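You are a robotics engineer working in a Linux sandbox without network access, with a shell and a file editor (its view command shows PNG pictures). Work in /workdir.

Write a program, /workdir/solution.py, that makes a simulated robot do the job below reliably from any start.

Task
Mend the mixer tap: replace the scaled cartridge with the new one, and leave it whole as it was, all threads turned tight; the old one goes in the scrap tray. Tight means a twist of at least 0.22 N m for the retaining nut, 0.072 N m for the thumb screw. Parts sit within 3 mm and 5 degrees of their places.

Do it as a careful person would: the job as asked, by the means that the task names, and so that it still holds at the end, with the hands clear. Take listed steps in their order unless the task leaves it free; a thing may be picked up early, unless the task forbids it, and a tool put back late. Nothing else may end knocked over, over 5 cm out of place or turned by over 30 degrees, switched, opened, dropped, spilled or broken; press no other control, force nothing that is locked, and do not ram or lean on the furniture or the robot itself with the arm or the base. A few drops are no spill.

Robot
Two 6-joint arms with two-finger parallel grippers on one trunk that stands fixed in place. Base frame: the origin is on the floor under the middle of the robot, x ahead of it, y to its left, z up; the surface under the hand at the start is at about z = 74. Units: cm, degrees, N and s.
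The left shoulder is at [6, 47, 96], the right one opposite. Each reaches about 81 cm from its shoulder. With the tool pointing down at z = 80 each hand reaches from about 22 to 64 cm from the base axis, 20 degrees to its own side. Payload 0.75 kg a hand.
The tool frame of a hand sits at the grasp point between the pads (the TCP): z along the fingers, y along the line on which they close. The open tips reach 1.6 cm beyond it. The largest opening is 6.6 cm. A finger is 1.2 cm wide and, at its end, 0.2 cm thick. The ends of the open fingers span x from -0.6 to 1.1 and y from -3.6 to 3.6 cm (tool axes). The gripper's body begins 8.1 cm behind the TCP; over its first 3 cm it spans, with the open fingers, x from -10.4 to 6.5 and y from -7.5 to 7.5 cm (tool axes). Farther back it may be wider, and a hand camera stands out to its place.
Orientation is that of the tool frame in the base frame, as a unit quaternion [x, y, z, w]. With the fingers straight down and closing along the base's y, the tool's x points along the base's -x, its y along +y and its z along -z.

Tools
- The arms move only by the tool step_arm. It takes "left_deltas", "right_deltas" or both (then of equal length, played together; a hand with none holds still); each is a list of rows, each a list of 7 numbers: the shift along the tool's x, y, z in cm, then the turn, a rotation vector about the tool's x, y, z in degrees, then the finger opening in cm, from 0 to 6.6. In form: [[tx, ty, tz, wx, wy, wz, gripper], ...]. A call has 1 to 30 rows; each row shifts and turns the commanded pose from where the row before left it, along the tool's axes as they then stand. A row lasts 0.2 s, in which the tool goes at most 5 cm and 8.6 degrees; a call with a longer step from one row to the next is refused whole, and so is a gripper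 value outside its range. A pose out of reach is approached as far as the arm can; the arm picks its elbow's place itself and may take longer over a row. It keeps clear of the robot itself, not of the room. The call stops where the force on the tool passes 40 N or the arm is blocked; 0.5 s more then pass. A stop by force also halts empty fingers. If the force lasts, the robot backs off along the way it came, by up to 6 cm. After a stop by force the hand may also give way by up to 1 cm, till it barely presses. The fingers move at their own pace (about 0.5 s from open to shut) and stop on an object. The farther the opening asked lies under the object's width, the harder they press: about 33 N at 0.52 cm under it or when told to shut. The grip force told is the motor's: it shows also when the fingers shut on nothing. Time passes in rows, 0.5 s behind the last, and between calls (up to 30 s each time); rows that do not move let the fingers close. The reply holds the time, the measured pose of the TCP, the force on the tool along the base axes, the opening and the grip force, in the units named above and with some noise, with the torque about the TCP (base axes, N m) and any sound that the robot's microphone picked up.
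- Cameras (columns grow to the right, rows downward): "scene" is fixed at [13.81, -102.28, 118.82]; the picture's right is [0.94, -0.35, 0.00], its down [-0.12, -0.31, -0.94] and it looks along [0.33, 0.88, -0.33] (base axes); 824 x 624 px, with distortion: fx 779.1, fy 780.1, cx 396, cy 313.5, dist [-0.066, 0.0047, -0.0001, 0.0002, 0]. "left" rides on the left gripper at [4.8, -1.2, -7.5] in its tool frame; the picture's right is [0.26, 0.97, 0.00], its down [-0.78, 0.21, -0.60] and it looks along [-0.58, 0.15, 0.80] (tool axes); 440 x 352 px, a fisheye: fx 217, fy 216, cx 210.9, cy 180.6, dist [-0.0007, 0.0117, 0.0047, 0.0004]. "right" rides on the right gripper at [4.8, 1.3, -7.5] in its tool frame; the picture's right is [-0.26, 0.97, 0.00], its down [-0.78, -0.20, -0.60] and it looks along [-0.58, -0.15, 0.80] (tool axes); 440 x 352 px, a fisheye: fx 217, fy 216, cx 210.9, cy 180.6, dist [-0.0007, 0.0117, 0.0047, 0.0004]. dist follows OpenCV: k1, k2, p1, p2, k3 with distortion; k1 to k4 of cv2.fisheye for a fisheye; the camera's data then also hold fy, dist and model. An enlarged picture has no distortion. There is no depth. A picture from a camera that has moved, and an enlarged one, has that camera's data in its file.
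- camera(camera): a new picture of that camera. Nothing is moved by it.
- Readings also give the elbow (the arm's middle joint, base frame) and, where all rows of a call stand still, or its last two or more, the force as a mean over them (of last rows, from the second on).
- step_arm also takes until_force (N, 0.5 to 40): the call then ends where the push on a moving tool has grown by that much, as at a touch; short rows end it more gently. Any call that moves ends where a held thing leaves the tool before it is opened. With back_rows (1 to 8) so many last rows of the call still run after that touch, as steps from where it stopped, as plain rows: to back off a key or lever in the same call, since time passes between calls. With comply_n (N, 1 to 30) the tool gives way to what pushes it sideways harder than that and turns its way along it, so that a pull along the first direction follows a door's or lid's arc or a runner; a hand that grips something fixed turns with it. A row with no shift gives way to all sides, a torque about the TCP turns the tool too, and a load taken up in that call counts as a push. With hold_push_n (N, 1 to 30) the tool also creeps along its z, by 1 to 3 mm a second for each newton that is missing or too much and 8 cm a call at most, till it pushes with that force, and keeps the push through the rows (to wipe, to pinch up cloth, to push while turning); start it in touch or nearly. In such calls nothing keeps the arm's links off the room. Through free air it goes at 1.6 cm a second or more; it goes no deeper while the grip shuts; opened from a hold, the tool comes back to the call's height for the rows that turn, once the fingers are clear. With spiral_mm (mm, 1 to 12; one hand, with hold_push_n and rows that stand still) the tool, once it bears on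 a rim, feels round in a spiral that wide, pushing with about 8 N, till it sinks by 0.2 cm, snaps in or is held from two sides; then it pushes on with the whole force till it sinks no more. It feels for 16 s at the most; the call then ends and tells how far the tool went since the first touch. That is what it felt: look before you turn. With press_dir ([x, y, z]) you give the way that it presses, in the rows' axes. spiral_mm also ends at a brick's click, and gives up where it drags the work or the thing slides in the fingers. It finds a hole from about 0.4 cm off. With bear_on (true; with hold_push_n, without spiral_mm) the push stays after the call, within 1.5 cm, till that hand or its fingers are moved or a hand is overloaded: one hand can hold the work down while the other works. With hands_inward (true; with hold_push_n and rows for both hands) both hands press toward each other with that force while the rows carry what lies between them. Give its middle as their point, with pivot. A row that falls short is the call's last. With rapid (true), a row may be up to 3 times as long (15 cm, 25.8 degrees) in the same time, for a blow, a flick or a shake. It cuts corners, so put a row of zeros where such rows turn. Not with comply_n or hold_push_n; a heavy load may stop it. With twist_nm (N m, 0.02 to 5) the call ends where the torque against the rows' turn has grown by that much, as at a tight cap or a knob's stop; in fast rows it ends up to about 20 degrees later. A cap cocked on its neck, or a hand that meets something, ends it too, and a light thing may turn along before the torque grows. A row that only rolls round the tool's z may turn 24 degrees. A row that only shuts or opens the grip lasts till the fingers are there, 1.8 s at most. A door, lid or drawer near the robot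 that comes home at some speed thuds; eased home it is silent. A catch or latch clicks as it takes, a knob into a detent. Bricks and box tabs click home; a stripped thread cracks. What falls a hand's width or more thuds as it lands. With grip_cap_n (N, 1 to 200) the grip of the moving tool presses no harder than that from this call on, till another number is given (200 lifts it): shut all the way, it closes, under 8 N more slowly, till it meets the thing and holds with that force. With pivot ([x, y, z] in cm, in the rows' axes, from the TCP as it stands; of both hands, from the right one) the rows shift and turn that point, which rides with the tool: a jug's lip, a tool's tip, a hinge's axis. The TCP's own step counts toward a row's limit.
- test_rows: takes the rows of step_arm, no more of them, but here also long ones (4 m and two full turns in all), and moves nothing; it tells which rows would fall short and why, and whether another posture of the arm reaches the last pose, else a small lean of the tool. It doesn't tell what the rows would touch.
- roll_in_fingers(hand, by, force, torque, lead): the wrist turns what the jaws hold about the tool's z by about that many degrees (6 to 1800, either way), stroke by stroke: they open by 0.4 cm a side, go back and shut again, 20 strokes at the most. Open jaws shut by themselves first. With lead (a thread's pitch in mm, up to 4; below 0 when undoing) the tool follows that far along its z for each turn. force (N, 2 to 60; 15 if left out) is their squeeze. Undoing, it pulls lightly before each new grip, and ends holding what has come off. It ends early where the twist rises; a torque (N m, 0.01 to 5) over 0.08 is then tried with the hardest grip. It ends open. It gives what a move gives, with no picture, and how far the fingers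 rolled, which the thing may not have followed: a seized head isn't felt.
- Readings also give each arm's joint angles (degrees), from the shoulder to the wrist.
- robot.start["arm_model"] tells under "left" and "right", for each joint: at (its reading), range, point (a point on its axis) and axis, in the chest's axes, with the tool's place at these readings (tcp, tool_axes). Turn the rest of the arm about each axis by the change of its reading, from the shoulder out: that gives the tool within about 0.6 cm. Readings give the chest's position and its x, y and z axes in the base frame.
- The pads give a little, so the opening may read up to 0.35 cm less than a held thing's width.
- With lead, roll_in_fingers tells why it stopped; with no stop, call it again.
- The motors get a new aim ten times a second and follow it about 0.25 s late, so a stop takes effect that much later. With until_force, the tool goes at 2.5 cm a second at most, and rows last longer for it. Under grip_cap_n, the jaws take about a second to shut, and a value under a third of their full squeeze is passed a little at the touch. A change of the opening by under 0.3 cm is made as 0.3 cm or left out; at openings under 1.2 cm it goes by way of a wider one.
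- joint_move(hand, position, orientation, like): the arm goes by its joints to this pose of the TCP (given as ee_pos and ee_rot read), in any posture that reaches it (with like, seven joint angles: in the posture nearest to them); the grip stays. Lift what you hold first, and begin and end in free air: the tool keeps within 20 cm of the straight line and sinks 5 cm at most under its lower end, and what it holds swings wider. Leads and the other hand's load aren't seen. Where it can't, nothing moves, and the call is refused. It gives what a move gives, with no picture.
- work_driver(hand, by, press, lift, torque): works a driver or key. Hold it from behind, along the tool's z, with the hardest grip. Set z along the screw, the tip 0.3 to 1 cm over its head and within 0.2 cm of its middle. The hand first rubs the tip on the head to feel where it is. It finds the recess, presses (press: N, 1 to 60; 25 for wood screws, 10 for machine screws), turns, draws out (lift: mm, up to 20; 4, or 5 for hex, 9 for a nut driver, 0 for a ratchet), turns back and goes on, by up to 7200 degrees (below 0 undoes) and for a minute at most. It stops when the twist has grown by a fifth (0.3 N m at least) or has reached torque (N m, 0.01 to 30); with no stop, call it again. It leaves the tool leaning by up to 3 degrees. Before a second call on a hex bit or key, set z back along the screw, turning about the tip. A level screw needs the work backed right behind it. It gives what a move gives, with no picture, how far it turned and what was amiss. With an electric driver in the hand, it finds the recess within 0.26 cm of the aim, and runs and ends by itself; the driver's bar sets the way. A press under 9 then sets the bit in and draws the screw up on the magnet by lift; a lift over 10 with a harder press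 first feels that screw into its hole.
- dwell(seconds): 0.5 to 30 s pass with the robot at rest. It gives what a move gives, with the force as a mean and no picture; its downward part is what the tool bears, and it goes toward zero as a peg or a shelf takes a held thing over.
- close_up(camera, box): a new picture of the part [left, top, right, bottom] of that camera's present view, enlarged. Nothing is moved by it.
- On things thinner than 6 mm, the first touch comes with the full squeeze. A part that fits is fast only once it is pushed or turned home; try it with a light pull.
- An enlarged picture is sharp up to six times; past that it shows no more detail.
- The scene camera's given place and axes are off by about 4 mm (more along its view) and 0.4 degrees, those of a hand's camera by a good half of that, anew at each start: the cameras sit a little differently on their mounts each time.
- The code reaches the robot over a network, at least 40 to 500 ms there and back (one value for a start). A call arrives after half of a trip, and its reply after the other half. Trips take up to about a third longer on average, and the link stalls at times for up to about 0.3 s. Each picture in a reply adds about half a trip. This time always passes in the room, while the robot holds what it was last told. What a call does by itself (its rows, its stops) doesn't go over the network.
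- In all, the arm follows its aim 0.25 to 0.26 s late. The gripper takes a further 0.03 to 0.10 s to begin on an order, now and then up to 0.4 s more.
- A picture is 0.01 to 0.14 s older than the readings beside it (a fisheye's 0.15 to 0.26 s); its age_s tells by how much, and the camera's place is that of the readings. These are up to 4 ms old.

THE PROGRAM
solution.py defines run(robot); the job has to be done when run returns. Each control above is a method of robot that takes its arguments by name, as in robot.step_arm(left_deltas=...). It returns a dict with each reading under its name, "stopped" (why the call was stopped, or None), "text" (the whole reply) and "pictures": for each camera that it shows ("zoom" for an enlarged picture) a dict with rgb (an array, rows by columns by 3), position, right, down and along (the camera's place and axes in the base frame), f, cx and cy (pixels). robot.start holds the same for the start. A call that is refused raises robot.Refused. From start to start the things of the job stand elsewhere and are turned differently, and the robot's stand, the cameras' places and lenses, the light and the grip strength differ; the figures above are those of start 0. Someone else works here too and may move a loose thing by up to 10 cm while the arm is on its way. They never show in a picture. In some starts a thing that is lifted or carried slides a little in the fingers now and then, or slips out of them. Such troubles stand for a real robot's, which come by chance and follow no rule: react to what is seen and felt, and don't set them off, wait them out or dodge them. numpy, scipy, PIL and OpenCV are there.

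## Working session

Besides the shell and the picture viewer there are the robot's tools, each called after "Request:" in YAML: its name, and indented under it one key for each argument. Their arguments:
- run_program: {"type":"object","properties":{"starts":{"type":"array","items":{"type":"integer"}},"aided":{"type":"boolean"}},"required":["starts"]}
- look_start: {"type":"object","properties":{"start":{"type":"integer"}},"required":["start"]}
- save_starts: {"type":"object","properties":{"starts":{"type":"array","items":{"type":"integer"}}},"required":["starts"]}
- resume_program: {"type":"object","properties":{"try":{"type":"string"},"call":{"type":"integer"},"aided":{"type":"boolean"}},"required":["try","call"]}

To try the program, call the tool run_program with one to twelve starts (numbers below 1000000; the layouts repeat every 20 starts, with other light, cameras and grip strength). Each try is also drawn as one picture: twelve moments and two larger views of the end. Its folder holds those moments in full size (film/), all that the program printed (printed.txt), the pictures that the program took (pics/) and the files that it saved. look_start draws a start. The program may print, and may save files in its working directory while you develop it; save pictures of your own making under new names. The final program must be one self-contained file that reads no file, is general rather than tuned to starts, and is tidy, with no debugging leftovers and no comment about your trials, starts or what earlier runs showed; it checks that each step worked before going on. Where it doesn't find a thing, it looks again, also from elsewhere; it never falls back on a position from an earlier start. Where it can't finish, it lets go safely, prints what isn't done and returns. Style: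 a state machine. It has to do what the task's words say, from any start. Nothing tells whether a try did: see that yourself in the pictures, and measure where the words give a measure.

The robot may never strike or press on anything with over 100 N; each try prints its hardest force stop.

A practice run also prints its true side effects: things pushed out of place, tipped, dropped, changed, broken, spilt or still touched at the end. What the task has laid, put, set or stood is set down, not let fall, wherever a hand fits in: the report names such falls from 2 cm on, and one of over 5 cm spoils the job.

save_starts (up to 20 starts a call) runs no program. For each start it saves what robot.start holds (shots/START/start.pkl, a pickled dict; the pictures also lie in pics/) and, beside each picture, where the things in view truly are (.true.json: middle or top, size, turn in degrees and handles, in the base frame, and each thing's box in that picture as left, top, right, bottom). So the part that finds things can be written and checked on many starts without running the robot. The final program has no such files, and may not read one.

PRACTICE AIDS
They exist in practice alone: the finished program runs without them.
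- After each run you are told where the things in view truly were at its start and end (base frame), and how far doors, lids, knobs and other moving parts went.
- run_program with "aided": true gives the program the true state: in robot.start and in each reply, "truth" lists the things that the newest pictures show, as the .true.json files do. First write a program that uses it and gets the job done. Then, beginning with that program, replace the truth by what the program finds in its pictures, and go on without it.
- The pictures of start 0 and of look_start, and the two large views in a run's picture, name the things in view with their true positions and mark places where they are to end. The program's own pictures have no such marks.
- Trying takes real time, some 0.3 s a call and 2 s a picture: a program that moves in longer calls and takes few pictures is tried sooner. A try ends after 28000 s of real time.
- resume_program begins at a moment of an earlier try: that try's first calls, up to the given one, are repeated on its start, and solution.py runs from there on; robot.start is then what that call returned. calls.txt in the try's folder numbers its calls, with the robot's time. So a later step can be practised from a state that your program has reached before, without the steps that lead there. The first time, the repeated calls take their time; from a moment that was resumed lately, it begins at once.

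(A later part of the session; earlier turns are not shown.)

```bash
cd /workdir/dev; cat src/60_sight.py; sed -n 1,300p src/70_job.py
```

```text
# ---------------------------------------------------------------- seeing things

class Sight:
    """Finds things in the hands' pictures, and keeps the belief in step with what these show."""
    STANDING = np.array([1, 1, 0.02, 0.05, 0.05, 1])
    SLIDE = np.array([0.15, 0.05, 0.45, 1.5, 5.0, 3.0])
    PAD = shift(z=1.2)

    def __init__(self, belief):
        self.belief = belief
        self.things = set()

    def enter(self, name, parent, pose, sigma):
        self.belief.put(name, parent, pose, sigma)
        self.things.add(name)

    def clearance(self, points, *ignored):
        """How far the points are from everything that is not carried."""
        return min((SHAPES[name].distance(apply(invert(self.belief.pose(name)), points)) for name in self.things
                    if name not in ignored and self.belief.parent[name] not in self.belief.chains), default=np.inf)

    def blockers(self, arm, name=None):
        shapes = {other: SHAPES[other] for other in self.things} | {arm.side: finger_shape(arm.width)}
        return [(shape, self.belief.pose(other, arm.eye)) for other, shape in shapes.items() if other != name]

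    def in_fingers(self, name, sigma):
        """The covariance of a held thing that may have moved by `sigma`, along the tool's axes and about the pads."""
        change = carry(invert(self.PAD) @ self.belief.local[name])
        return change @ np.diag(np.square(sigma)) @ change.T

    def doubt(self, name):
        """How a thing may have moved unseen."""
        parent = self.belief.parent[name]
        if parent in self.belief.chains:
            return self.in_fingers(name, self.SLIDE)
        return np.diag(np.square([0.3, 0.3, 0, 0, 0, 3] if parent is None else np.zeros(6)))

    def fit(self, arm, view, name, least=0.55):
        """Looks for a thing in a picture near where it is believed to be, and tells how much of it was seen."""
        shape, doubt = (finger_shape(arm.width), np.zeros((6, 6))) if name == arm.side else (SHAPES[name], self.doubt(name))
        pose, spread, blockers = self.belief.pose(name, arm.eye), self.belief.spread(name, arm.eye), self.blockers(arm, name)
        fit = Fit(view, shape, pose, spread, blockers)
        if doubt.any() and (fit.share < 0.9 or fit.surprise > 2.5):
            wide = Fit(view, shape, pose, spread + doubt, blockers)
            fit = wide if wide.share > fit.share + 0.03 else fit
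        if fit.share < least or fit.count < 20 or fit.surprise > 6:
            return 0.0
        if fit.evidence(spread + doubt) > fit.evidence(spread) + 2:
            self.belief.loosen(name, doubt)
        self.belief.update(name, arm.eye, fit.information, fit.pull)
        return fit.share

    def enlarge(self, arm, *names, room=0.6):
        """Takes a picture that just holds the named things."""
        points = []
        for name in names:
            pose = self.belief.pose(name, arm.eye)
            shape = finger_shape(arm.width) if name == arm.side else SHAPES[name]
            edges = apply(pose, shape.edges(invert(pose)[:3, 3])[:, :3])
            margin = room + 2 * np.sqrt(np.diag(self.belief.spread(name, arm.eye))[:3].max())
            margin = max(margin, 3.0 - np.ptp(edges[:, 0]) / 2)
            points += [edges + (margin, margin, 0), edges - (margin, margin, 0)]
        return arm.picture(np.vstack(points))

    def look(self, arm, *names, also=()):
        """Measures the named things in a new picture, and tells whether it showed the first of them."""
        view = self.enlarge(arm, *names)
        return [self.fit(arm, view, name) for name in (*names, *also)][0] > 0

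    def candidates(self, arm, view, name, ground, reach):
        """Likely poses of a thing that stands on the xy plane of `ground`, within `reach` of its origin."""
        shape, in_eye = SHAPES[name], invert(self.belief.pose(arm.eye)) @ ground
        headings = np.arange(0, shape.period or 1, 10) - shape.period / 2
        poses = [ground @ pose for pose in view.candidates(shape, in_eye, reach, headings, self.blockers(arm, name))]
        return [pose for pose in poses if name not in PARTS or self.clearance(apply(pose, [[0, 0, 0.8]]), name) > 0.3][:4]

    def sighted(self, arm, name, pose, sigma):
        """Enters a standing thing that was made out to `sigma` (cm) against the camera, wherever that truly is."""
        self.enter(name, None, pose, self.STANDING * [10, 10, 1, 1, 1, 20])
        self.belief.know(name, arm.eye, self.belief.pose(name, arm.eye), [sigma, sigma, np.inf, np.inf, np.inf, 5])

    def best(self, trials, least):
        """Makes each trial on the belief as it is, and keeps what came of the best one, if that is good enough."""
        before = outcome = self.belief.snapshot(), set(self.things)
        for trial in trials:
            score = trial()
            if score > least:
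                least, outcome = score, (self.belief.snapshot(), set(self.things))
            self.belief.restore(before[0])
            self.things = set(before[1])
        self.belief.restore(outcome[0])
        self.things = outcome[1]
        return outcome is not before

    def orient(self, arm, name):
        """Tries a standing thing at every heading in a new picture, and keeps the one that fits best."""
        def trial(angle):
            self.belief.local[name] = self.belief.local[name] @ turn(z=angle)
            self.belief.loosen(name, [0.05, 0.05, 0, 0, 0, 6])
            return self.fit(arm, view, name)
        view = self.enlarge(arm, name)
        return self.best([lambda angle=angle: trial(angle) for angle in range(0, SHAPES[name].period, 15)], 0.55)

    def search(self, arm, view, name, ground, reach):
        """Finds a standing thing anew."""
        def trial(pose):
            self.sighted(arm, name, pose, 0.6)
            return self.fit(arm, view, name, 0.5)
        return self.best([lambda pose=pose: trial(pose) for pose in self.candidates(arm, view, name, ground, reach)], 0.5)


# ---------------------------------------------------------------- the job

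class Setback(Exception):
    """A step did not work."""


class Thread(NamedTuple):
    turns: int           # from where it catches to its seat
    pitch: float
    pace: float          # degrees a row for running it in
    snug: float          # rise of the twist that tells that it is home
    step: float          # degrees at a time for tightening it
    steps: int           # over so many of those the twist is read
    tight: float         # the mean twist that leaves it well over the one asked for

    @property
    def length(self):
        return self.turns * self.pitch


class Part(NamedTuple):
    seat: float          # height of its foot over the table when it is fitted
    depth: float         # how far it slides on from the first touch to its seat
    hold: float          # height of the TCP over its foot
    width: float         # opening of the fingers on it
    rolls: tuple = ()    # headings of the hand against its own; any, if none is given
    thread: Thread = None
    press: float = 0     # opening of the fingertips that press it on, if it snaps on
    room: float = 1.6    # how much wider the fingers open to get round it


CARTRIDGE = Part(10.4, 3.0, 6.7, 0.95, (90, 0, 180, -90))
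PARTS = {
    "old": CARTRIDGE,
    "new": CARTRIDGE,
    "nut": Part(12.5, 1.4, 1.9, 4.6, thread=Thread(3, 0.2, 5.5, 0.1, 2.5, 3, 0.4)),
    "dome": Part(12.4, 1.7, 1.9, 5.16, press=3.1),
    "lever": Part(15.2, 1.8, 2.0, 4.0, (90,)),
    "screw": Part(17.5, 1.0, 1.85, 1.45, thread=Thread(4, 0.075, 11, 0.06, 4.0, 8, 0.09), room=1.25),
    "cover": Part(17.5, 0.9, 1.9, 2.3, press=0.6),
}
AS_FOUND = ["old", "nut", "dome", "lever", "screw", "cover"]
MENDED = ["new"] + AS_FOUND[1:]
HOLDER = 1.3
SEATED = np.array([0.02, 0.02, 0.03, 0.2, 0.2, 1.5])


def hand_at(point, roll):
    return shift(*point) @ turn(z=roll) @ DOWN


class Cell:
    """The two arms among the things on the table: where they may go, and how they find, take and set down a thing."""
    HIGH = 102.0
    NEAREST = 27.5    # the table reaches well nearer to the robot than this

    def __init__(self, robot):
        self.belief = Belief()
        self.sight = Sight(self.belief)
        self.right, self.left = Arm(robot, self.belief, "right"), Arm(robot, self.belief, "left")
        self.stack = list(AS_FOUND)
        self.aside = {"new"}
        self.askew = False
        self.proud = 0.0    # how far the top part stands up on its thread, going by the turns

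    def pose(self, name):
        return self.belief.pose(name)

    def held(self, arm):
        return next((name for name in self.sight.things if self.belief.parent[name] == arm.side), None)

    def safe_height(self, arm, way):
        """How high the TCP has to be to pass over everything near the points of a way."""
        name, height = self.held(arm), TABLE_Z
        hang = 1.6 if name is None else max(1.6, self.belief.local[name][2, 3] + (name == "screw"))
        for other in self.sight.things - {name}:
            corners = apply(self.pose(other), SHAPES[other].corners)
            gaps = np.linalg.norm(corners[:, None, :2] - way, axis=-1).min(axis=1)
            height = max(height, *(corners[:, 2] + 1.5 + np.where(gaps < 11, hang, np.where(gaps < 15, -5, -99))))
        return height

    def travel(self, arm, target):
        """Goes up, across and down."""
        start = arm.pose
        height = max(start[2, 3], target[2, 3], self.safe_height(arm, np.linspace(start[:2, 3], target[:2, 3], 30)))
        poses = [start]
        for pose in (shift(z=height - start[2, 3]) @ start, shift(z=height - target[2, 3]) @ target, target):
            if norm(to_twist(invert(poses[-1]) @ pose) * [1, 1, 1, 0.2, 0.2, 0.2]) > 0.3 or pose is target:
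                poses += arm.line(pose, poses[-1])
        arm.follow(poses[1:], rest=1)
        self.check_move(arm)

    def missing(self, name, what="is not where it was"):
        """Forgets where a thing is, so that it is looked for anew, and gives the setback to raise."""
        self.sight.things.discard(name)
        if self.belief.parent[name] in self.belief.chains:
            self.belief.attach(name, None, np.zeros(6))
        return Setback(f"the {name} {what}")

    def check_move(self, arm):
        name = self.held(arm)
        if name and arm.width < PARTS[name].width - 0.45:
            raise self.missing(name, "left the fingers")
        if arm.stopped:
            raise Setback(f"the {arm.side} arm was stopped: {arm.stopped}")

    def confirm(self, arm, *names, also=()):
        if not self.sight.look(arm, *names, also=also):
            raise self.missing(names[0])

    def back_off(self, arm):
        """Gets a hand straight up out of whatever it was doing."""
        if self.held(arm) is None:
            arm.grip(min(arm.OPEN, arm.width + 1.6))
        if arm.pose[2, 3] < self.HIGH - 4:
            arm.creep(0.6, 10)
            self.withdraw(arm, 6)

    def park(self, arm):
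        arm.opening = arm.OPEN if self.held(arm) is None else arm.opening
        self.travel(arm, hand_at((30, 0.75 * arm.chain.shoulder[1], self.HIGH + 2), 0))

    def view_from(self, arm, point, height, roll):
        """Brings the camera over a point, with the TCP at that height."""
        pose = hand_at((*point[:2], height), roll) @ shift(x=0.2 * (height - point[2]) - 4)
        self.travel(arm, shift(z=max(0.0, self.safe_height(arm, pose[None, :2, 3]) - height)) @ pose)

    def hunt(self, arm, name, ground, reach, height):
        """Looks for a standing thing round the origin of `ground`, from one place after another."""
        centre = ground[:3, 3]
        for x, y, swing in ((0, 0, 0), (-8, 8, 70), (-8, -8, -70), (6, 0, 0)):
            spot = centre + (x, y, 0)
            self.view_from(arm, spot, height, arm.bearing(shift(*spot)) + swing)
            around = apply(invert(self.belief.pose(arm.eye)), spot + prism(ring(10, 8), 0, 3)) if name in PARTS else None
            if self.sight.search(arm, arm.picture(around), name, ground, reach):
                return
        raise Setback(f"the {name} was not found")

    def last_place(self, name, level):
        return shift(*self.pose(name)[:2, 3], TABLE_Z + level) @ turn(z=heading(self.pose(name)))

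    def find_tray(self, ground):
        """Finds the parts tray, the screw's holder in one of its corners, and what has been put aside in it."""
        arm, sight = self.right, self.sight
        known = self.aside & sight.things
        sight.things -= {"holder", *known}
        self.hunt(arm, "tray", ground, 22, 98)

        def trial(angle):
            sight.enter("holder", "tray", turn(z=angle) @ shift(8.5, 8.5, FLOOR), sight.STANDING * [0.2, 0.2, 1, 1, 1, 1])
            self.belief.attach("holder", None, np.zeros(6))
            return sight.fit(arm, view, "holder")
        for swing in (60, -60, 0):
            view = sight.enlarge(arm, "tray")
            if sight.best([lambda angle=angle: trial(angle) for angle in (0, 90, 180, 270)], 0.55):
                break
            self.view_from(arm, self.pose("tray")[:3, 3], 94, arm.bearing(self.pose("tray")) + swing)
        else:
            raise self.missing("tray", "shows no holder")
        for name in sorted(self.aside, key=MENDED.index):
            if name == "screw" and name in known:
                sight.enter(name, "holder", shift(z=HOLDER), SEATED * 2)
                self.belief.attach(name, None, np.zeros(6))
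            else:
                sight.search(arm, view, name, self.pose("tray") @ shift(z=FLOOR), 17)

    def find_part(self, arm, name):
        if name in self.aside:
            self.find_tray(self.last_place("tray", 0))
        if name not in self.sight.things:
            self.hunt(arm, name, self.last_place(name if name in self.belief.local else "tray", FLOOR / 2), 22, 94)
            self.belief.loosen(name, [0, 0, FLOOR / 2, 0, 0, 0])
            self.aside |= {name} - {"old"}

    # ------------------------------------------------------------ the tap

    def seat(self, name):
        self.sight.enter(name, "tap", shift(z=PARTS[name].seat), SEATED)

    def top(self):
        """What can be seen at the top of the tap."""
        shown = self.stack[-1:] + ["lever"] * (self.stack[-1:] in (["screw"], ["cover"]))
        return shown + ["neck"] * (len(self.stack) < 2)

    def find_tap(self, first_view=None):
        arm, sight = self.right, self.sight
        ground = self.last_place("tap", 0) if first_view is None else shift(40, -10, TABLE_Z)
        sight.things -= {"tap", "neck", *self.stack}
        if first_view is None or not sight.search(arm, first_view, "plate", ground, 24):
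            self.hunt(arm, "plate", ground, 24, self.HIGH)
        self.view_from(arm, self.pose("plate")[:3, 3] + (0, 0, 18), self.HIGH - 1, arm.bearing(self.pose("plate")))
        view = sight.enlarge(arm, "plate", room=4)
        sight.search(arm, view, "plate", self.pose("plate"), 6)
        sight.things.remove("plate")
        plate = self.pose("plate")

        def trial(angle):
            sight.sighted(arm, "tap", plate @ turn(z=angle), 0.4)
            sight.enter("neck", "tap", shift(z=12.4), SEATED / 4)
            for name in self.stack:
                self.seat(name)
            return sight.fit(arm, view, "tap") + (sight.fit(arm, view, "lever", 0.3) if "lever" in self.stack else 0.5)
        angles = (0, 90, 180, 270) if "lever" in self.stack else [90 * round(heading(invert(plate) @ ground) / 90)]
        if not sight.best([lambda angle=angle: trial(angle) for angle in angles], 1.2):
            raise Setback("the tap was not made out")

    def over_tap(self, height, swing):
        tap = self.pose("tap")
        return hand_at(tap[:3, 3] + (0, 0, height), self.right.bearing(tap) + swing)

    def calibrate(self):
        """Looks at the tap with the hand turned several ways, which tells the errors of the arm and its camera."""
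        arm = self.right
        for height, swing in ((25, -40), (24, -130), (23, 130), (22.5, 40)):
            self.travel(arm, self.over_tap(height, swing))
            self.confirm(arm, "tap", self.top()[0], "right", also=self.top()[1:])
            self.sight.look(arm, *self.top())

    def sight_tap(self, arm):
        self.confirm(arm, "tap", self.top()[0], also=self.top()[1:])

    # ------------------------------------------------------------ taking and setting down

    def opening_for(self, name):
        return min(Arm.OPEN, PARTS[name].width + PARTS[name].room)

    def grip_pose(self, name, roll):
        return hand_at(self.pose(name)[:3, 3] + (0, 0, PARTS[name].hold), roll)

    def choose_roll(self, arm, name, wanted):
        """The hand's heading for a grip: one that the wrist can do, with room for the fingers, near the wanted one."""
        rolls = [heading(self.pose(name)) + roll for roll in PARTS[name].rolls] or wanted + np.arange(0, 360, 30)
        beneath = [name, "holder", "tap", "neck", *self.stack] if name in self.stack else [name, "holder"]

        def cost(roll):
            pose = self.grip_pose(name, roll)
            room = self.sight.clearance(apply(pose, hand_points(self.opening_for(name))), *beneath)
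            return 1000 * (abs(arm.wrist_turn(pose)) > arm.SWING + 1) - 300 * min(room, 1.0) + abs(wrap(roll - wanted))
        return min(rolls, key=cost)

    def approach(self, arm, name, wanted):
        """Brings the open fingers round a thing, looking at it on the way."""
        roll = self.choose_roll(arm, name, wanted)
        arm.opening = self.opening_for(name)
        self.travel(arm, shift(z=3.5 + (name in self.stack)) @ self.grip_pose(name, roll))
        if name in self.stack:
            self.sight_tap(arm)
            self.sight.look(arm, name)
        elif not (self.sight.orient if PARTS[name] is CARTRIDGE else self.sight.look)(arm, name):
            raise self.missing(name)
        roll = self.choose_roll(arm, name, roll)
        miss = arm.miss(arm.feasible(self.grip_pose(name, roll), 1.6), 1.6)
        if norm(miss[:2]) > 0.4 or abs(miss[5]) > 5:
            arm.go(shift(z=3) @ self.grip_pose(name, roll), pace=1, rest=1)
            self.sight.look(arm, name)
        arm.go(shift(z=0.2) @ self.grip_pose(name, roll), pace=0.6)
        self.check_move(arm)

    def close_on(self, arm, name):
        """Centres the open fingers on a thing, and shuts them."""
        if not arm.settle(self.grip_pose(name, heading(arm.pose @ DOWN)), 1.6):
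            raise Setback(f"the fingers do not get round the {name}")
        arm.grip(0)
        if abs(arm.width - PARTS[name].width) > 0.35:
            width = arm.width
            arm.grip(self.opening_for(name))
            raise Setback(f"the fingers shut to {width} cm, which is not the {name}")

    def hold(self, arm, name):
        """Notes that a thing now rides between the fingers."""
        self.askew = False
        self.belief.attach(name, arm.side, np.zeros(6))
        self.belief.loosen(name, self.sight.in_fingers(name, [0.03, 0.15, 0.03, 0.4, 0.6, 2]))
        local = self.belief.local[name]
        pad = shift(z=PARTS[name].hold - 1.4)
        row = local[:3, :3][1] @ carry(pad)[:3] / 0.02
        self.belief.update(name, arm.side, np.outer(row, row), -row * (local @ pad)[1, 3] / 0.02)

    def sight_held(self, arm, name, also=()):
        self.check_move(arm)
        return self.sight.look(arm, name, also=also) or self.sight.look(arm, name)

    def pull(self, arm, name, force):
        """Takes hold of the gripped part and raises it a little, unless it is fast."""
        before = self.belief.snapshot()
        self.hold(arm, name)
        free = arm.creep(0.5, force, spin=-12 * bool(PARTS[name].press))
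        if not free:
            self.belief.restore(before)
            arm.grip(0)
        return free

    def lift(self, arm, name, height):
        arm.go(shift(z=height) @ arm.pose, pace=0.4, rest=1)
        self.sight_held(arm, name)

    def pick_up(self, arm, name, roll):
        self.approach(arm, name, roll)
```

```bash
cd /workdir/dev; sed -n 301,720p src/70_job.py
```

```text
        self.close_on(arm, name)
        if not self.pull(arm, name, 15):
            raise Setback(f"the {name} is stuck")
        self.aside.discard(name)
        self.lift(arm, name, 1.8 if name == "screw" else 1.2)

    def placing(self, name, pose):
        """The tool's pose that puts the held thing at `pose`."""
        return pose @ invert(self.belief.local[name])

    def upright(self, name, point, roll):
        """The pose of the held thing, standing at a point, in which the hand has that heading."""
        return shift(*point) @ turn(z=roll - heading(self.placing(name, np.eye(4)) @ DOWN))

    def set_down(self, arm, name, pose):
        tip = self.belief.local[name][2, 3]
        self.travel(arm, self.placing(name, shift(z=2.5) @ pose))
        self.sight_held(arm, name)
        arm.go(self.placing(name, shift(z=0.7) @ pose), pace=0.5)
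        arm.settle(self.placing(name, shift(z=0.5) @ pose), tip, 0.25)
        self.check_move(arm)
        if arm.creep(-1.8, 3, tip=tip):
            raise Setback(f"the {name} did not come to stand")
        self.belief.know(name, None, pose, [np.inf, np.inf, 0.08, np.inf, np.inf, np.inf])
        self.let_go(arm, name)
        self.belief.loosen(name, [0.05, 0.05, 1, 10, 10, 0.5])
        self.belief.know(name, None, shift(z=pose[2, 3] - self.pose(name)[2, 3]) @ shift(*self.pose(name)[:3, 3])
                         @ turn(z=heading(self.pose(name))), [np.inf, np.inf, 0.02, 0.05, 0.05, np.inf])
        self.withdraw(arm, 3.5)
        self.confirm(arm, name)

    def let_go(self, arm, name):
        self.belief.attach(name, None, np.full(6, 0.05))
        arm.grip(self.opening_for(name))

    def withdraw(self, arm, height):
        arm.go(shift(z=height) @ arm.pose, pace=0.8, rest=1)

    def free_place(self, name, points, roll, merit):
        """Where among the points the held thing and the hand have room, and `merit` is highest."""
        def worth(point):
            pose = self.upright(name, point, roll)
            hand = apply(self.placing(name, pose), hand_points(self.opening_for(name)))
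            room = self.sight.clearance(np.vstack([hand, apply(pose, SHAPES[name].corners)]))
            return 30 * min(room, 1.2) + 4 * min(room, 3.5) + merit(point)
        return self.upright(name, max(points, key=worth), roll)

    def put_in(self, arm, name, tray):
        """Stands the held part on a free spot in a tray."""
        roll = -90 if tray == "tray" else arm.bearing(self.pose(tray))
        self.view_from(arm, self.pose(tray)[:3, 3], 92, roll)
        self.sight_held(arm, name)
        self.confirm(arm, tray)
        x, y, _ = SHAPES[tray].corners.max(axis=0) - 3.5
        points = apply(self.pose(tray), [(x * i / 6, y * j / 6, FLOOR) for i in range(-6, 7) for j in range(-6, 7)])
        self.set_down(arm, name, self.free_place(name, points, roll, lambda point: -0.1 * norm(point - self.pose("tap")[:3, 3])))

    # ------------------------------------------------------------ fitting and threads

    def mount(self, arm, name, base, seat, roll, rest):
        """Lowers the held part onto the axis of `base` until it is `rest` cm over its seat."""
        part = PARTS[name]
        beneath = self.top() if base == "tap" else [base]
        over_stem = base == "tap" and name in ("nut", "dome")
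        clear = CARTRIDGE.seat + SHAPES["new"].corners[:, 2].max() - seat if over_stem else part.depth
        spin = heading(invert(self.pose(base)) @ self.upright(name, (0, 0, 0), roll))
        if part.rolls:
            spin = wrap(heading(self.belief.pose("new", base)), 90) if name == "lever" else 180 * round(spin / 180)

        def tool(height):
            return self.placing(name, self.pose(base) @ shift(z=seat + height) @ turn(z=spin))

        def height():
            return self.belief.pose(name, base)[2, 3] - seat

        def check_held(*also):
            if not self.sight_held(arm, name, also):
                self.askew = True
                raise Setback(f"the {name} sits askew in the fingers")
        self.travel(arm, tool(clear + 2.5) @ shift(x=-3.5))
        check_held()
        self.confirm(arm, *(["tap", beneath[0]] if base == "tap" else beneath))
        self.sight.look(arm, *beneath)
        arm.go(tool(clear + 1.5), pace=1, rest=1)
        check_held()
        arm.go(tool(clear + 0.8), pace=0.5)
        if over_stem:
            arm.settle(tool(clear + 0.5), 1.6, 0.12)
            arm.go(tool(part.depth + 0.8), pace=0.4, rest=1)
            check_held(*beneath)
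        tip = self.belief.local[name][2, 3] + (name == "screw")
        home = rest + min(0.35, (part.depth - rest) / 2)
        for attempt, offset in enumerate([(0, 0), *ring(0.08, 4), *ring(0.16, 6)]):
            aim = shift(*offset) @ tool(0)
            arm.settle(shift(z=(height() if attempt else part.depth) + 0.3) @ aim, tip, 0.04)
            if norm(arm.miss(shift(z=height()) @ aim, tip)[:2]) > 0.3:
                break
            if arm.creep(max(rest, part.depth - 0.7) - height() - 0.1, 5, aim, tip):
                if height() > rest + 0.9:
                    arm.go(shift(z=rest + 0.6 - height()) @ arm.pose, pace=0.3)
                arm.creep(rest - height() - 0.5, 5, tip=tip)
            self.check_move(arm)
            if height() < home:
                return
        raise Setback(f"the {name} does not go on")

    def regrip(self, arm, name, last_joint):
        """Lets go of a threaded part, swings the last joint back above it, and grips it again."""
        self.belief.local[name] = shift(z=PARTS[name].seat + np.clip(self.proud, 0, PARTS[name].thread.length))
        arm.grip(self.opening_for(name))
        arm.nudge(shift(z=1.2) @ self.grip_pose(name, heading(arm.pose @ DOWN)), 1.6)
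        arm.roll(last_joint - arm.joints[5])
        self.check_move(arm)
        self.belief.loosen("tap", [0.04, 0.04, 0, 0, 0, 0.3])
        self.sight.look(arm, "tap", name)
        self.close_on(arm, name)

    def stroke(self, arm, name, angle, **options):
        before = arm.joints[5]
        arm.roll(np.clip(before + angle, -arm.SWING, arm.SWING) - before, **options)
        self.proud -= PARTS[name].thread.pitch * (arm.joints[5] - before) / 360

    def unscrew(self, arm, name):
        """Undoes the gripped part, stroke by stroke, until a light pull lifts it."""
        thread = PARTS[name].thread
        for _ in range(2 * thread.turns + 2):
            self.stroke(arm, name, -360)
            self.check_move(arm)
            if self.proud > thread.length + thread.pitch / 8:
                self.belief.local[name] = shift(z=PARTS[name].seat + thread.length)
                self.belief.loosen(name, [0.03, 0.03, 0.1, 0.5, 0.5, 0])
                if self.pull(arm, name, 6):
                    self.proud = 0.0
                    return
            self.regrip(arm, name, arm.SWING)
        raise Setback(f"the {name} does not come off")

    def screw_in(self, arm, name):
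        """Runs the gripped part down its thread, stroke by stroke, and tightens it."""
        thread = PARTS[name].thread
        for _ in range(2 * thread.turns + 6):
            arm.send([[0, 0, 0.12, 0, 0, 0]])
            angle = 360 * self.proud / thread.pitch + 30 if self.proud > 0 else 120
            self.stroke(arm, name, angle, step=thread.pace, twist_nm=thread.snug)
            if self.proud < thread.pitch / 12 and self.tighten(arm, name):
                self.proud = 0.0
                return
            self.regrip(arm, name, -arm.SWING)
        raise Setback(f"the {name} does not get tight")

    def tighten(self, arm, name):
        """Turns a part on in small steps, reading the twist at rest after each, and tells whether it got tight."""
        thread, twists = PARTS[name].thread, []
        self.regrip(arm, name, min(arm.joints[5], 100))
        for count in range(1, 17):
            arm.send([[0, 0, 0, 0, 0, thread.step], np.zeros(6), np.zeros(6)])
            twists.append(arm.torque[2])
            if count >= thread.steps and np.mean(twists[-thread.steps:]) > thread.tight:
                return True
            if count > 8 and np.mean(twists[-4:]) < 0.5 * thread.tight:
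                break
        return False

    def press_home(self, arm, name):
        """Presses a part on from above with the fingertips, until it is heard to snap."""
        top = self.pose(name)[:3, 3] + (0, 0, SHAPES[name].corners[:, 2].max() + 1.6)
        touch = hand_at(top, heading(arm.pose @ DOWN)) @ shift(x=-0.35)
        arm.go(shift(z=1.2) @ touch, pace=0.8)
        arm.grip(PARTS[name].press)
        arm.settle(shift(z=0.7) @ touch, 1.6, 0.08)
        if arm.creep(-1.6, 4, touch, 1.6):
            raise Setback(f"the fingertips do not meet the {name}")
        for force in (12, 20, 26, 31):
            arm.press(force)
            if arm.heard.rfind("snap") > arm.heard.rfind("pop"):
                return
        raise Setback(f"the {name} does not snap on")

    def inspect(self, arm, name):
        """Checks, from other sides too if need be, that the last part sits in its place."""
        for swing in (50, -50, None):
            if self.sight.look(arm, name, also=["new"] * (name in ("nut", "dome"))):
                return
            if swing:
                self.travel(arm, self.over_tap(PARTS[name].seat + PARTS[name].hold + 4.5, swing))
                self.sight.look(arm, "tap")
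        self.stack.pop()
        raise self.missing(name, "is not in its place")

    def lever_angle(self, arm):
        """Measures how far the lever, which has some play on its stem, is turned from the spout."""
        self.belief.loosen("lever", [0, 0, 0, 0, 0, 3])
        self.travel(arm, hand_at(self.pose("tap")[:3, 3] + (0, 0, 23), heading(self.pose("tap")) + 90))
        self.confirm(arm, "tap", "lever")
        if not self.sight.look(arm, "lever"):
            raise Setback("the lever was not made out")
        return heading(self.belief.pose("lever", "tap"))


class Job:
    """The state machine: each state does one step, checks it, and names the next."""
    PATIENCE = 12

    def __init__(self, robot):
        self.cell = Cell(robot)
        self.calibrated = self.scrapped = self.loose = False
        self.setbacks = 0

    def run(self):
        state = self.survey
        while state:
            state = self.attempt(state)

    def attempt(self, state):
        try:
            return state()
        except Setback as setback:
            print(f"{state.__name__}: {setback}")
            self.setbacks += 1
            return self.recover if self.setbacks <= self.PATIENCE else self.give_up

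    def recover(self):
        cell = self.cell
        for arm in (cell.right, cell.left):
            cell.back_off(arm)
        return self.resume

    def resume(self):
        """Finds what has gone missing, and goes on from where things stand."""
        cell, things = self.cell, self.cell.sight.things
        if "tap" not in things:
            cell.park(cell.left)
            cell.find_tap()
        if not self.calibrated:
            return self.calibrate
        if not {"tray", "holder", "scrap"} <= cell.sight.things:
            return self.survey_trays
        if self.lost():
            return self.retrieve
        in_hand = cell.held(cell.right)
        if "old" in cell.stack:
            return self.put_aside if in_hand else self.take_off
        if not self.scrapped:
            return self.hand_over if in_hand else self.scrap if cell.held(cell.left) else self.take_over
        if in_hand:
            return self.put_aside if cell.askew else self.fit
        return self.fasten if self.loose else self.straighten if cell.stack == MENDED else self.fetch

    def lost(self):
        return [name for name in PARTS if name not in self.cell.sight.things and not (name == "old" and self.scrapped)]

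    def retrieve(self):
        cell, name = self.cell, self.lost()[0]
        arm, other = (cell.left, cell.right) if name == "old" and cell.pose(name)[1, 3] > -8 else (cell.right, cell.left)
        cell.park(other)
        cell.find_part(arm, name)
        return self.resume

    def survey(self):
        cell, arm = self.cell, self.cell.right
        cell.belief.put("tray", None, shift(40, -42, TABLE_Z) @ turn(z=-90), np.ones(6))
        cell.belief.put("scrap", None, shift(38, 20, TABLE_Z), np.ones(6))
        cell.belief.put("tap", None, shift(40, -10, TABLE_Z), np.ones(6))
        cell.sight.search(arm, arm.lens, "tray", cell.pose("tray"), 22)
        cell.park(cell.left)
        cell.find_tap(arm.lens)
        return self.calibrate

    def calibrate(self):
        self.cell.calibrate()
        self.calibrated = True
        return self.survey_trays

    def survey_trays(self):
        cell = self.cell
        if "scrap" not in cell.sight.things:
            cell.hunt(cell.left, "scrap", cell.last_place("scrap", 0), 22, cell.HIGH)
            cell.park(cell.left)
        if not {"tray", "holder"} <= cell.sight.things:
            cell.find_tray(cell.last_place("tray", 0))
        return self.resume

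    def take_off(self):
        cell, arm = self.cell, self.cell.right
        name, part = cell.stack[-1], PARTS[cell.stack[-1]]
        cell.approach(arm, name, arm.bearing(cell.pose("tap")) - arm.SWING + 8 if part.thread else heading(cell.pose("tap")) + 90)
        cell.close_on(arm, name)
        if part.thread:
            cell.unscrew(arm, name)
        elif not cell.pull(arm, name, 15):
            raise Setback(f"the {name} does not come off")
        cell.stack.pop()
        cell.lift(arm, name, part.depth + 0.7)
        return self.hand_over if name == "old" else self.put_aside

    def put_aside(self):
        cell, arm = self.cell, self.cell.right
        name = cell.held(arm)
        if name == "screw":
            cell.mount(arm, name, "holder", HOLDER, -90, 0.0)
            cell.let_go(arm, name)
            cell.aside.add(name)
            cell.withdraw(arm, 3)
            cell.confirm(arm, name)
        else:
            cell.put_in(arm, name, "tray")
            cell.aside.add(name)
        return self.resume

    def hand_over(self):
        """The right arm cannot reach the scrap tray: it stands the old cartridge where the left one can take it."""
        cell = self.cell
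        arm, roll = cell.right, cell.left.bearing(shift(35, 0))
        points = [np.array([x, y, TABLE_Z]) for x in np.arange(cell.NEAREST, 52) for y in range(-12, 12)
                  if arm.lack(hand_at((x, y, 84), 0)) < 0]

        def merit(point):
            return 0.3 * min(point[0], 33) - 3 * max(0, cell.left.lack(hand_at(point + (0, 0, 10), 0)))
        cell.set_down(arm, "old", cell.free_place("old", points, roll, merit))
        return self.take_over

    def take_over(self):
        cell, arm = self.cell, self.cell.left
        cell.park(cell.right)
        place = cell.pose("old")
        cell.view_from(arm, place[:3, 3] + (0, 0, 6), 90, arm.bearing(place))
        cell.sight.look(arm, "tap", "left")
        cell.pick_up(arm, "old", arm.bearing(place))
        return self.scrap

    def scrap(self):
        cell, arm = self.cell, self.cell.left
        cell.put_in(arm, "old", "scrap")
        self.scrapped = True
        cell.park(arm)
        return self.fetch

    def fetch(self):
        cell, arm = self.cell, self.cell.right
        name = MENDED[len(cell.stack)]
        cell.pick_up(arm, name, heading(cell.pose(name)) + 90 if PARTS[name].rolls else -90)
        return self.fit

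    def fit(self):
        cell, arm = self.cell, self.cell.right
        name, tap = cell.held(arm), cell.pose("tap")
        part = PARTS[name]
        roll = arm.bearing(tap) if part.thread else heading(tap) + 90
        arm.heard = ""
        cell.mount(arm, name, "tap", part.seat, roll, part.thread.length if part.thread else 0.15 * bool(part.press))
        cell.belief.attach(name, "tap", np.zeros(6))
        cell.stack.append(name)
        cell.proud, self.loose = part.thread.length if part.thread else 0.0, True
        return self.fasten

    def fasten(self):
        cell, arm = self.cell, self.cell.right
        name = cell.stack[-1]
        part = PARTS[name]
        cell.seat(name)
        if arm.opening > 0:
            cell.approach(arm, name, arm.bearing(cell.pose("tap")))
            cell.close_on(arm, name)
        if part.thread:
            cell.screw_in(arm, name)
        arm.grip(cell.opening_for(name))
        if part.press:
            cell.press_home(arm, name)
        self.loose = False
        cell.withdraw(arm, 1.5 if part.press else 3.5)
        arm.grip(cell.opening_for(name))
        cell.inspect(arm, name)
        return self.resume

    def straighten(self):
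        cell, arm = self.cell, self.cell.right
        for _ in range(3):
            angle = cell.lever_angle(arm)
            if abs(angle) < 1.5:
                return self.finish
            cell.approach(arm, "lever", heading(arm.pose @ DOWN))
            cell.close_on(arm, "lever")
            arm.roll(angle, 2)
            arm.grip(cell.opening_for("lever"))
            cell.belief.local["lever"] = cell.belief.local["lever"] @ turn(z=-angle)
            cell.withdraw(arm, 3.5)
        if abs(cell.lever_angle(arm)) > 4:
            raise Setback("the lever does not stay in line with the spout")
        return self.finish

    def finish(self):
        for arm in (self.cell.right, self.cell.left):
            self.cell.park(arm)

    def give_up(self):
        """Sets down what the hands hold, gets them clear, and tells what is left to do."""
        cell = self.cell
        for arm, place in ((cell.right, "tray"), (cell.left, "scrap")):
            with contextlib.suppress(Setback):
                cell.back_off(arm)
                if cell.held(arm):
                    cell.put_in(arm, cell.held(arm), place)
            with contextlib.suppress(Setback):
                cell.park(arm)
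        done = [name for name in cell.stack[:len(cell.stack) - self.loose] if "old" not in cell.stack]
        print("Not done:", *["the old cartridge is not in the scrap tray;"] * (not self.scrapped),
              "not fitted:", ", ".join(name for name in MENDED if name not in done))


def run(robot):
    Job(robot).run()
```

```bash
cd /workdir/dev; cat tail.py build.py chk.py ed.py
```

```text
# ---- dev instrumentation
import traceback, functools, gc, resource
L = None; LIMIT = 2600
def say(*a): print(f'[{L.n} {L.t:.0f}s]', *a, *([time.strftime('%X')] if str(a[0]).startswith(('==', 'EXC')) else []), file=L.out, flush=True)
_fits = []
_Fit0 = Fit.__init__
def _Fit1(s, *a): _Fit0(s, *a); _fits.append(s)
Fit.__init__ = _Fit1
_fit0 = Sight.fit
def _fit1(s, arm, view, name, *a):
    _fits.clear(); r = _fit0(s, arm, view, name, *a)
    f = _fits[-1] if len(_fits) > 1 and _fits[-1].share > _fits[0].share + .03 else _fits[0]
    say('   fit', name, 'OK' if r else 'FAIL', 'n', f.count, 'share', *['%.2f' % g.share for g in _fits], 'sur %.1f' % f.surprise, f.twist)
    if not hasattr(view, 'tag'):
        view.tag = f'{L.n:03d}_{name}'; view.fits = {}
    if name not in view.fits or view.fits[name].share <= f.share: view.fits[name] = f
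    cv2.imwrite(view.tag + '.jpg', overlay(view, view.fits.values(), 1), [1, 85])
    _fits.clear()
    return r
Sight.fit = _fit1
_pic0 = Arm.picture
def _pic1(s, *a):
    gc.collect(); v = _pic0(s, *a)
    open(f'{L.n:03d}.pkl', 'wb').write(dumps(dict(view=v, belief=s.belief, width=s.width, side=s.side, things=set(J.cell.sight.things), truth=L.truth)))
    return v
Arm.picture = _pic1
def _view_get(s): return {k: v for k, v in s.__dict__.items() if k not in ('log', 'light', 'fits', 'tag', 'blurred')}
View.__getstate__ = _view_get
NAMES = dict(old='scaled cartridge', new='new cartridge', nut='retaining nut', dome='dome shroud', lever='mixer lever', screw='thumb screw', cover='screw cover')
def status(a):
    return f'p{a.pose[:3, 3]} F{a.force} Tz {a.torque[2]} q6 {a.joints[5]:.1f} w {a.width} {a.squeeze} {a.stopped or ""} ' + ' '.join(l for l in L.last['text'].split('\n') if 'heard' in l)
def trace(cls, name, after=None, before=False):
    f = getattr(cls, name)
    @functools.wraps(f)
    def g(s, *a, **k):
        short = [x.side if isinstance(x, Arm) else round(x, 2) if isinstance(x, float) else x for x in a if not isinstance(x, (np.ndarray, View, list))]
        if before: say(name, *short)
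        r = f(s, *a, **k)
        if after: say(' ', name, *short, '->', *after(s, a, r))
        return r
    setattr(cls, name, g)
for n in ('approach', 'mount', 'set_down', 'unscrew', 'screw_in', 'tighten', 'hunt', 'find_tray', 'find_tap', 'calibrate'): trace(Cell, n, before=True)
trace(Arm, 'settle', lambda s, a, r: [r, s.miss(a[0], a[1] if len(a) > 1 else 0), 'elbow %.0f' % s.joints[2]])
trace(Arm, 'creep', lambda s, a, r: [r, status(s)])
trace(Arm, 'press', lambda s, a, r: [status(s)])
trace(Cell, 'lever_angle', lambda s, a, r: [r, 'truth', L.truth.get('mixer lever', {}).get('yaw'), L.truth.get('mixer body', {}).get('yaw')])
trace(Arm, 'roll', lambda s, a, r: [status(s)])
trace(Cell, 'close_on', lambda s, a, r: [status(a[0])])
trace(Cell, 'lift', lambda s, a, r: [to_twist(s.belief.local[a[1]] @ DOWN)[:3], s.belief.local[a[1]][:3, 2]])
_look0 = Sight.look
def _look1(s, arm, *names, **k):
    r = _look0(s, arm, *names, **k); n = names[0]; t = L.fresh.get(NAMES.get(n))
    if t: P = s.belief.pose(n); say('   truth', n, t['centre'], t['foot_top_z'], 'yaw', t['yaw'], 'tilt', t['tilt'], '| belief', P[:3, 3], 'yaw %.0f tilt %.1f' % (heading(P), np.degrees(np.arccos(min(1, P[2, 2])))))
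    return r
Sight.look = _look1
def drive(job, state):
    try:
        while state:
            say('== STATE', state.__name__, job.cell.stack, resource.getrusage(0).ru_maxrss // 1024, 'MB')
            open(f'state_{L.n:03d}_{state.__name__}.bin', 'wb').write(dumps((L.n, L.truth, job, state.__name__)))
            state = job.attempt(state)
            if L.t > LIMIT: print('dev time limit'); break
    except Exception as e:
        say('EXC', traceback.format_exc()); print('EXC at', L.n, repr(e))
    print('end', L.n, job.cell.stack); say('== END')
_sb = Setback.__init__
def _sb1(s, *a): _sb(s, *a); say('!! SETBACK', *a, '| truth', {k: (t['centre'], t['yaw'], t['tilt']) for k, t in L.truth.items() if 'centre' in t and 'tilt' in t})
Setback.__init__ = _sb1
_send0 = Arm.send
def _send1(s, rows, **k):
    _send0(s, rows, **k)
    if 'heard' in L.last['text'] or s.stopped: say('  **', s.side, status(s))
    elif len(rows) == 3 and rows[0][5] and not np.any(rows[1]): say('  probe', status(s))
Arm.send = _send1
Job.PATIENCE = 6
def begin(robot):
    global L, J
    L = Link(robot); L.out = open('log.txt', 'w')
    if STATE:
        L.n, tr, J, name = loads(open(STATE, 'rb').read(), L); L.truth = {**tr, **L.truth}; return getattr(J, name)
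    J = Job(L); return J.survey
def run(robot):
    state = begin(robot); drive(J, state)
import sys,glob,base64,os,re
# usage: build.py [tail.py [state.pkl]]
src=''.join(open(f).read() for f in sorted(glob.glob('/workdir/dev/src/*.py')))
open('/workdir/dev/core.py','w').write(src)
if len(sys.argv)>1:
    st=os.path.abspath(sys.argv[2]) if len(sys.argv)>2 else ''
    src+='\nSTATE='+repr(st)+'\n'+open('/workdir/dev/devlib.py').read()+'\n'+open(sys.argv[1]).read()
open('/workdir/solution.py','w').write(src.rstrip('\n')+'\n')
compile(src,'solution.py','exec')
import ast,sys,builtins
src=open('/workdir/dev/core.py').read(); t=ast.parse(src)
defined=set(dir(builtins))
for n in ast.walk(t):
    if isinstance(n,(ast.FunctionDef,ast.ClassDef)): defined.add(n.name)
    elif isinstance(n,ast.arg): defined.add(n.arg)
    elif isinstance(n,ast.Name) and isinstance(n.ctx,ast.Store): defined.add(n.id)
    elif isinstance(n,ast.alias): defined.add((n.asname or n.name).split('.')[0])
    elif isinstance(n,ast.ExceptHandler) and n.name: defined.add(n.name)
used={n.id for n in ast.walk(t) if isinstance(n,ast.Name) and isinstance(n.ctx,ast.Load)}|{n.attr for n in ast.walk(t) if isinstance(n,ast.Attribute) and isinstance(n.ctx,ast.Load)}
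for n in ast.walk(t):
    if isinstance(n,ast.Name) and isinstance(n.ctx,ast.Load) and n.id not in defined: print('undefined',n.id,n.lineno)
    if isinstance(n,ast.FunctionDef) and n.name not in used and not n.name.startswith('__'): print('unused',n.name)
attrs={n.name for n in ast.walk(t) if isinstance(n,ast.FunctionDef)}|{n.attr for n in ast.walk(t) if isinstance(n,ast.Attribute) and isinstance(n.ctx,ast.Store)}|defined
for n in ast.walk(t):
    if isinstance(n,ast.Attribute) and isinstance(n.value,(ast.Name,ast.Attribute)) and (getattr(n.value,'id',None) or n.value.attr) in ('self','cell','arm','sight','belief','view','part','thread','fit','shape','chain') and n.attr not in attrs: print('attr?',n.attr,n.lineno)
print('long lines',[i+1 for i,l in enumerate(src.split('\n')) if len(l)>132])
class F:
    def __init__(s,p): s.p='/workdir/dev/'+p; s.s=open(s.p).read()
    def __enter__(s): return s
    def __exit__(s,t,*a):
        if t is None: open(s.p,'w').write(s.s)
    def rep(s,a,b):
        assert s.s.count(a)==1,(a,s.s.count(a)); s.s=s.s.replace(a,b)
    def sub(s,a,b,new):
        i=s.s.index(a); j=s.s.index(b,i) if b else len(s.s); s.s=s.s[:i]+new+s.s[j:]
```

```bash
cd /workdir; cp -r dev/src dev/src_v5; python3 dev/build.py dev/tail.py; cd dev; python3 chk.py; cat devlib.py
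```

```text
long lines [363, 369, 393]
import pickle, base64, zlib, io, sys, time, copy
np.set_printoptions(precision=2, suppress=True, linewidth=200)
class Link:
    """counts calls and logs them"""
    def __init__(s, robot, n=0):
        s.robot, s.n, s.start, s.Refused, s.t = robot, n, robot.start, robot.Refused, 0
        s.truth = {}; s.last = {}; s.logf = open('calls_log.txt', 'w'); s.pic=None
        s.note(robot.start)
    def note(s, r):
        s.fresh = {t['name']: t for t in r.get('truth', []) or []}; s.truth.update(s.fresh)
        s.last.update({k: v for k, v in r.items() if k != 'pictures'})
        s.t = r.get('time_s', s.t)
        if r.get('pictures'): s.pic=list(r['pictures'].values())[0]
    def __getattr__(s, name):
        if name.startswith('__'): raise AttributeError(name)
        def f(**k):
            s.n += 1
            r = getattr(s.robot, name)(**k); s.note(r)
            kk = {a: (len(b), np.round(np.sum(b, 0)[:6], 2).tolist(), b[-1][6]) if a.endswith('deltas') else b for a, b in k.items()}
            h = 'left' if 'left_deltas' in k or k.get('hand') == 'left' else 'right'
            extra = [l for l in r['text'].split('\n') if not l.startswith(('left_', 'right_', 'time_s', 'chest', 'right j', 'left j', 'truth'))] if name not in ('camera', 'close_up') else ''
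            print(s.n, s.t, name, kk, '->', *[r.get(h + x) for x in ('_ee_pos', '_force', '_ft_torque', '_width', '_grasp_force') if h + x in r], extra or '', file=s.logf, flush=True)
            return r
        return f
class _P(pickle.Pickler):
    def persistent_id(s, o):
        if isinstance(o, Link): return 'link'
        if isinstance(o, type) and globals().get(o.__name__) is o: return 'cls:' + o.__name__
def dumps(o):
    b = io.BytesIO(); _P(b).dump(o); return zlib.compress(b.getvalue())
def loads(b, link=None):
    class U(pickle.Unpickler):
        def persistent_load(s, i): return link if i == 'link' else globals()[i[4:]]
    return U(io.BytesIO(zlib.decompress(b))).load()
def _view_get(s): return {k: v for k, v in s.__dict__.items() if k not in ('log', 'light', 'blurred')}
def _view_set(s, d): s.__dict__.update(d); s.light = s.rgb.astype(np.float32) + 12; s.blurred = {}
View.__getstate__, View.__setstate__ = _view_get, _view_set
def overlay(view, fits, k=2):
    im = cv2.resize(view.rgb[:, :, ::-1], None, fx=k, fy=k, interpolation=cv2.INTER_CUBIC)
    def dot(u, c, r=14):
        if np.abs(u).max() < 3000: cv2.circle(im, tuple(((u + .5) * k * 16 - 8).astype(int).tolist()), r, c, -1, cv2.LINE_AA, 4)
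    for f in fits:
        if not f.count: continue
        at = f.trace()[0]
        for i, u in enumerate(at): dot(u, (0, 255, 0) if len(f.good) == len(at) and f.good[i] else (255, 0, 255) if len(f.good) == len(at) else (255, 255, 0), 14)
    return im
```

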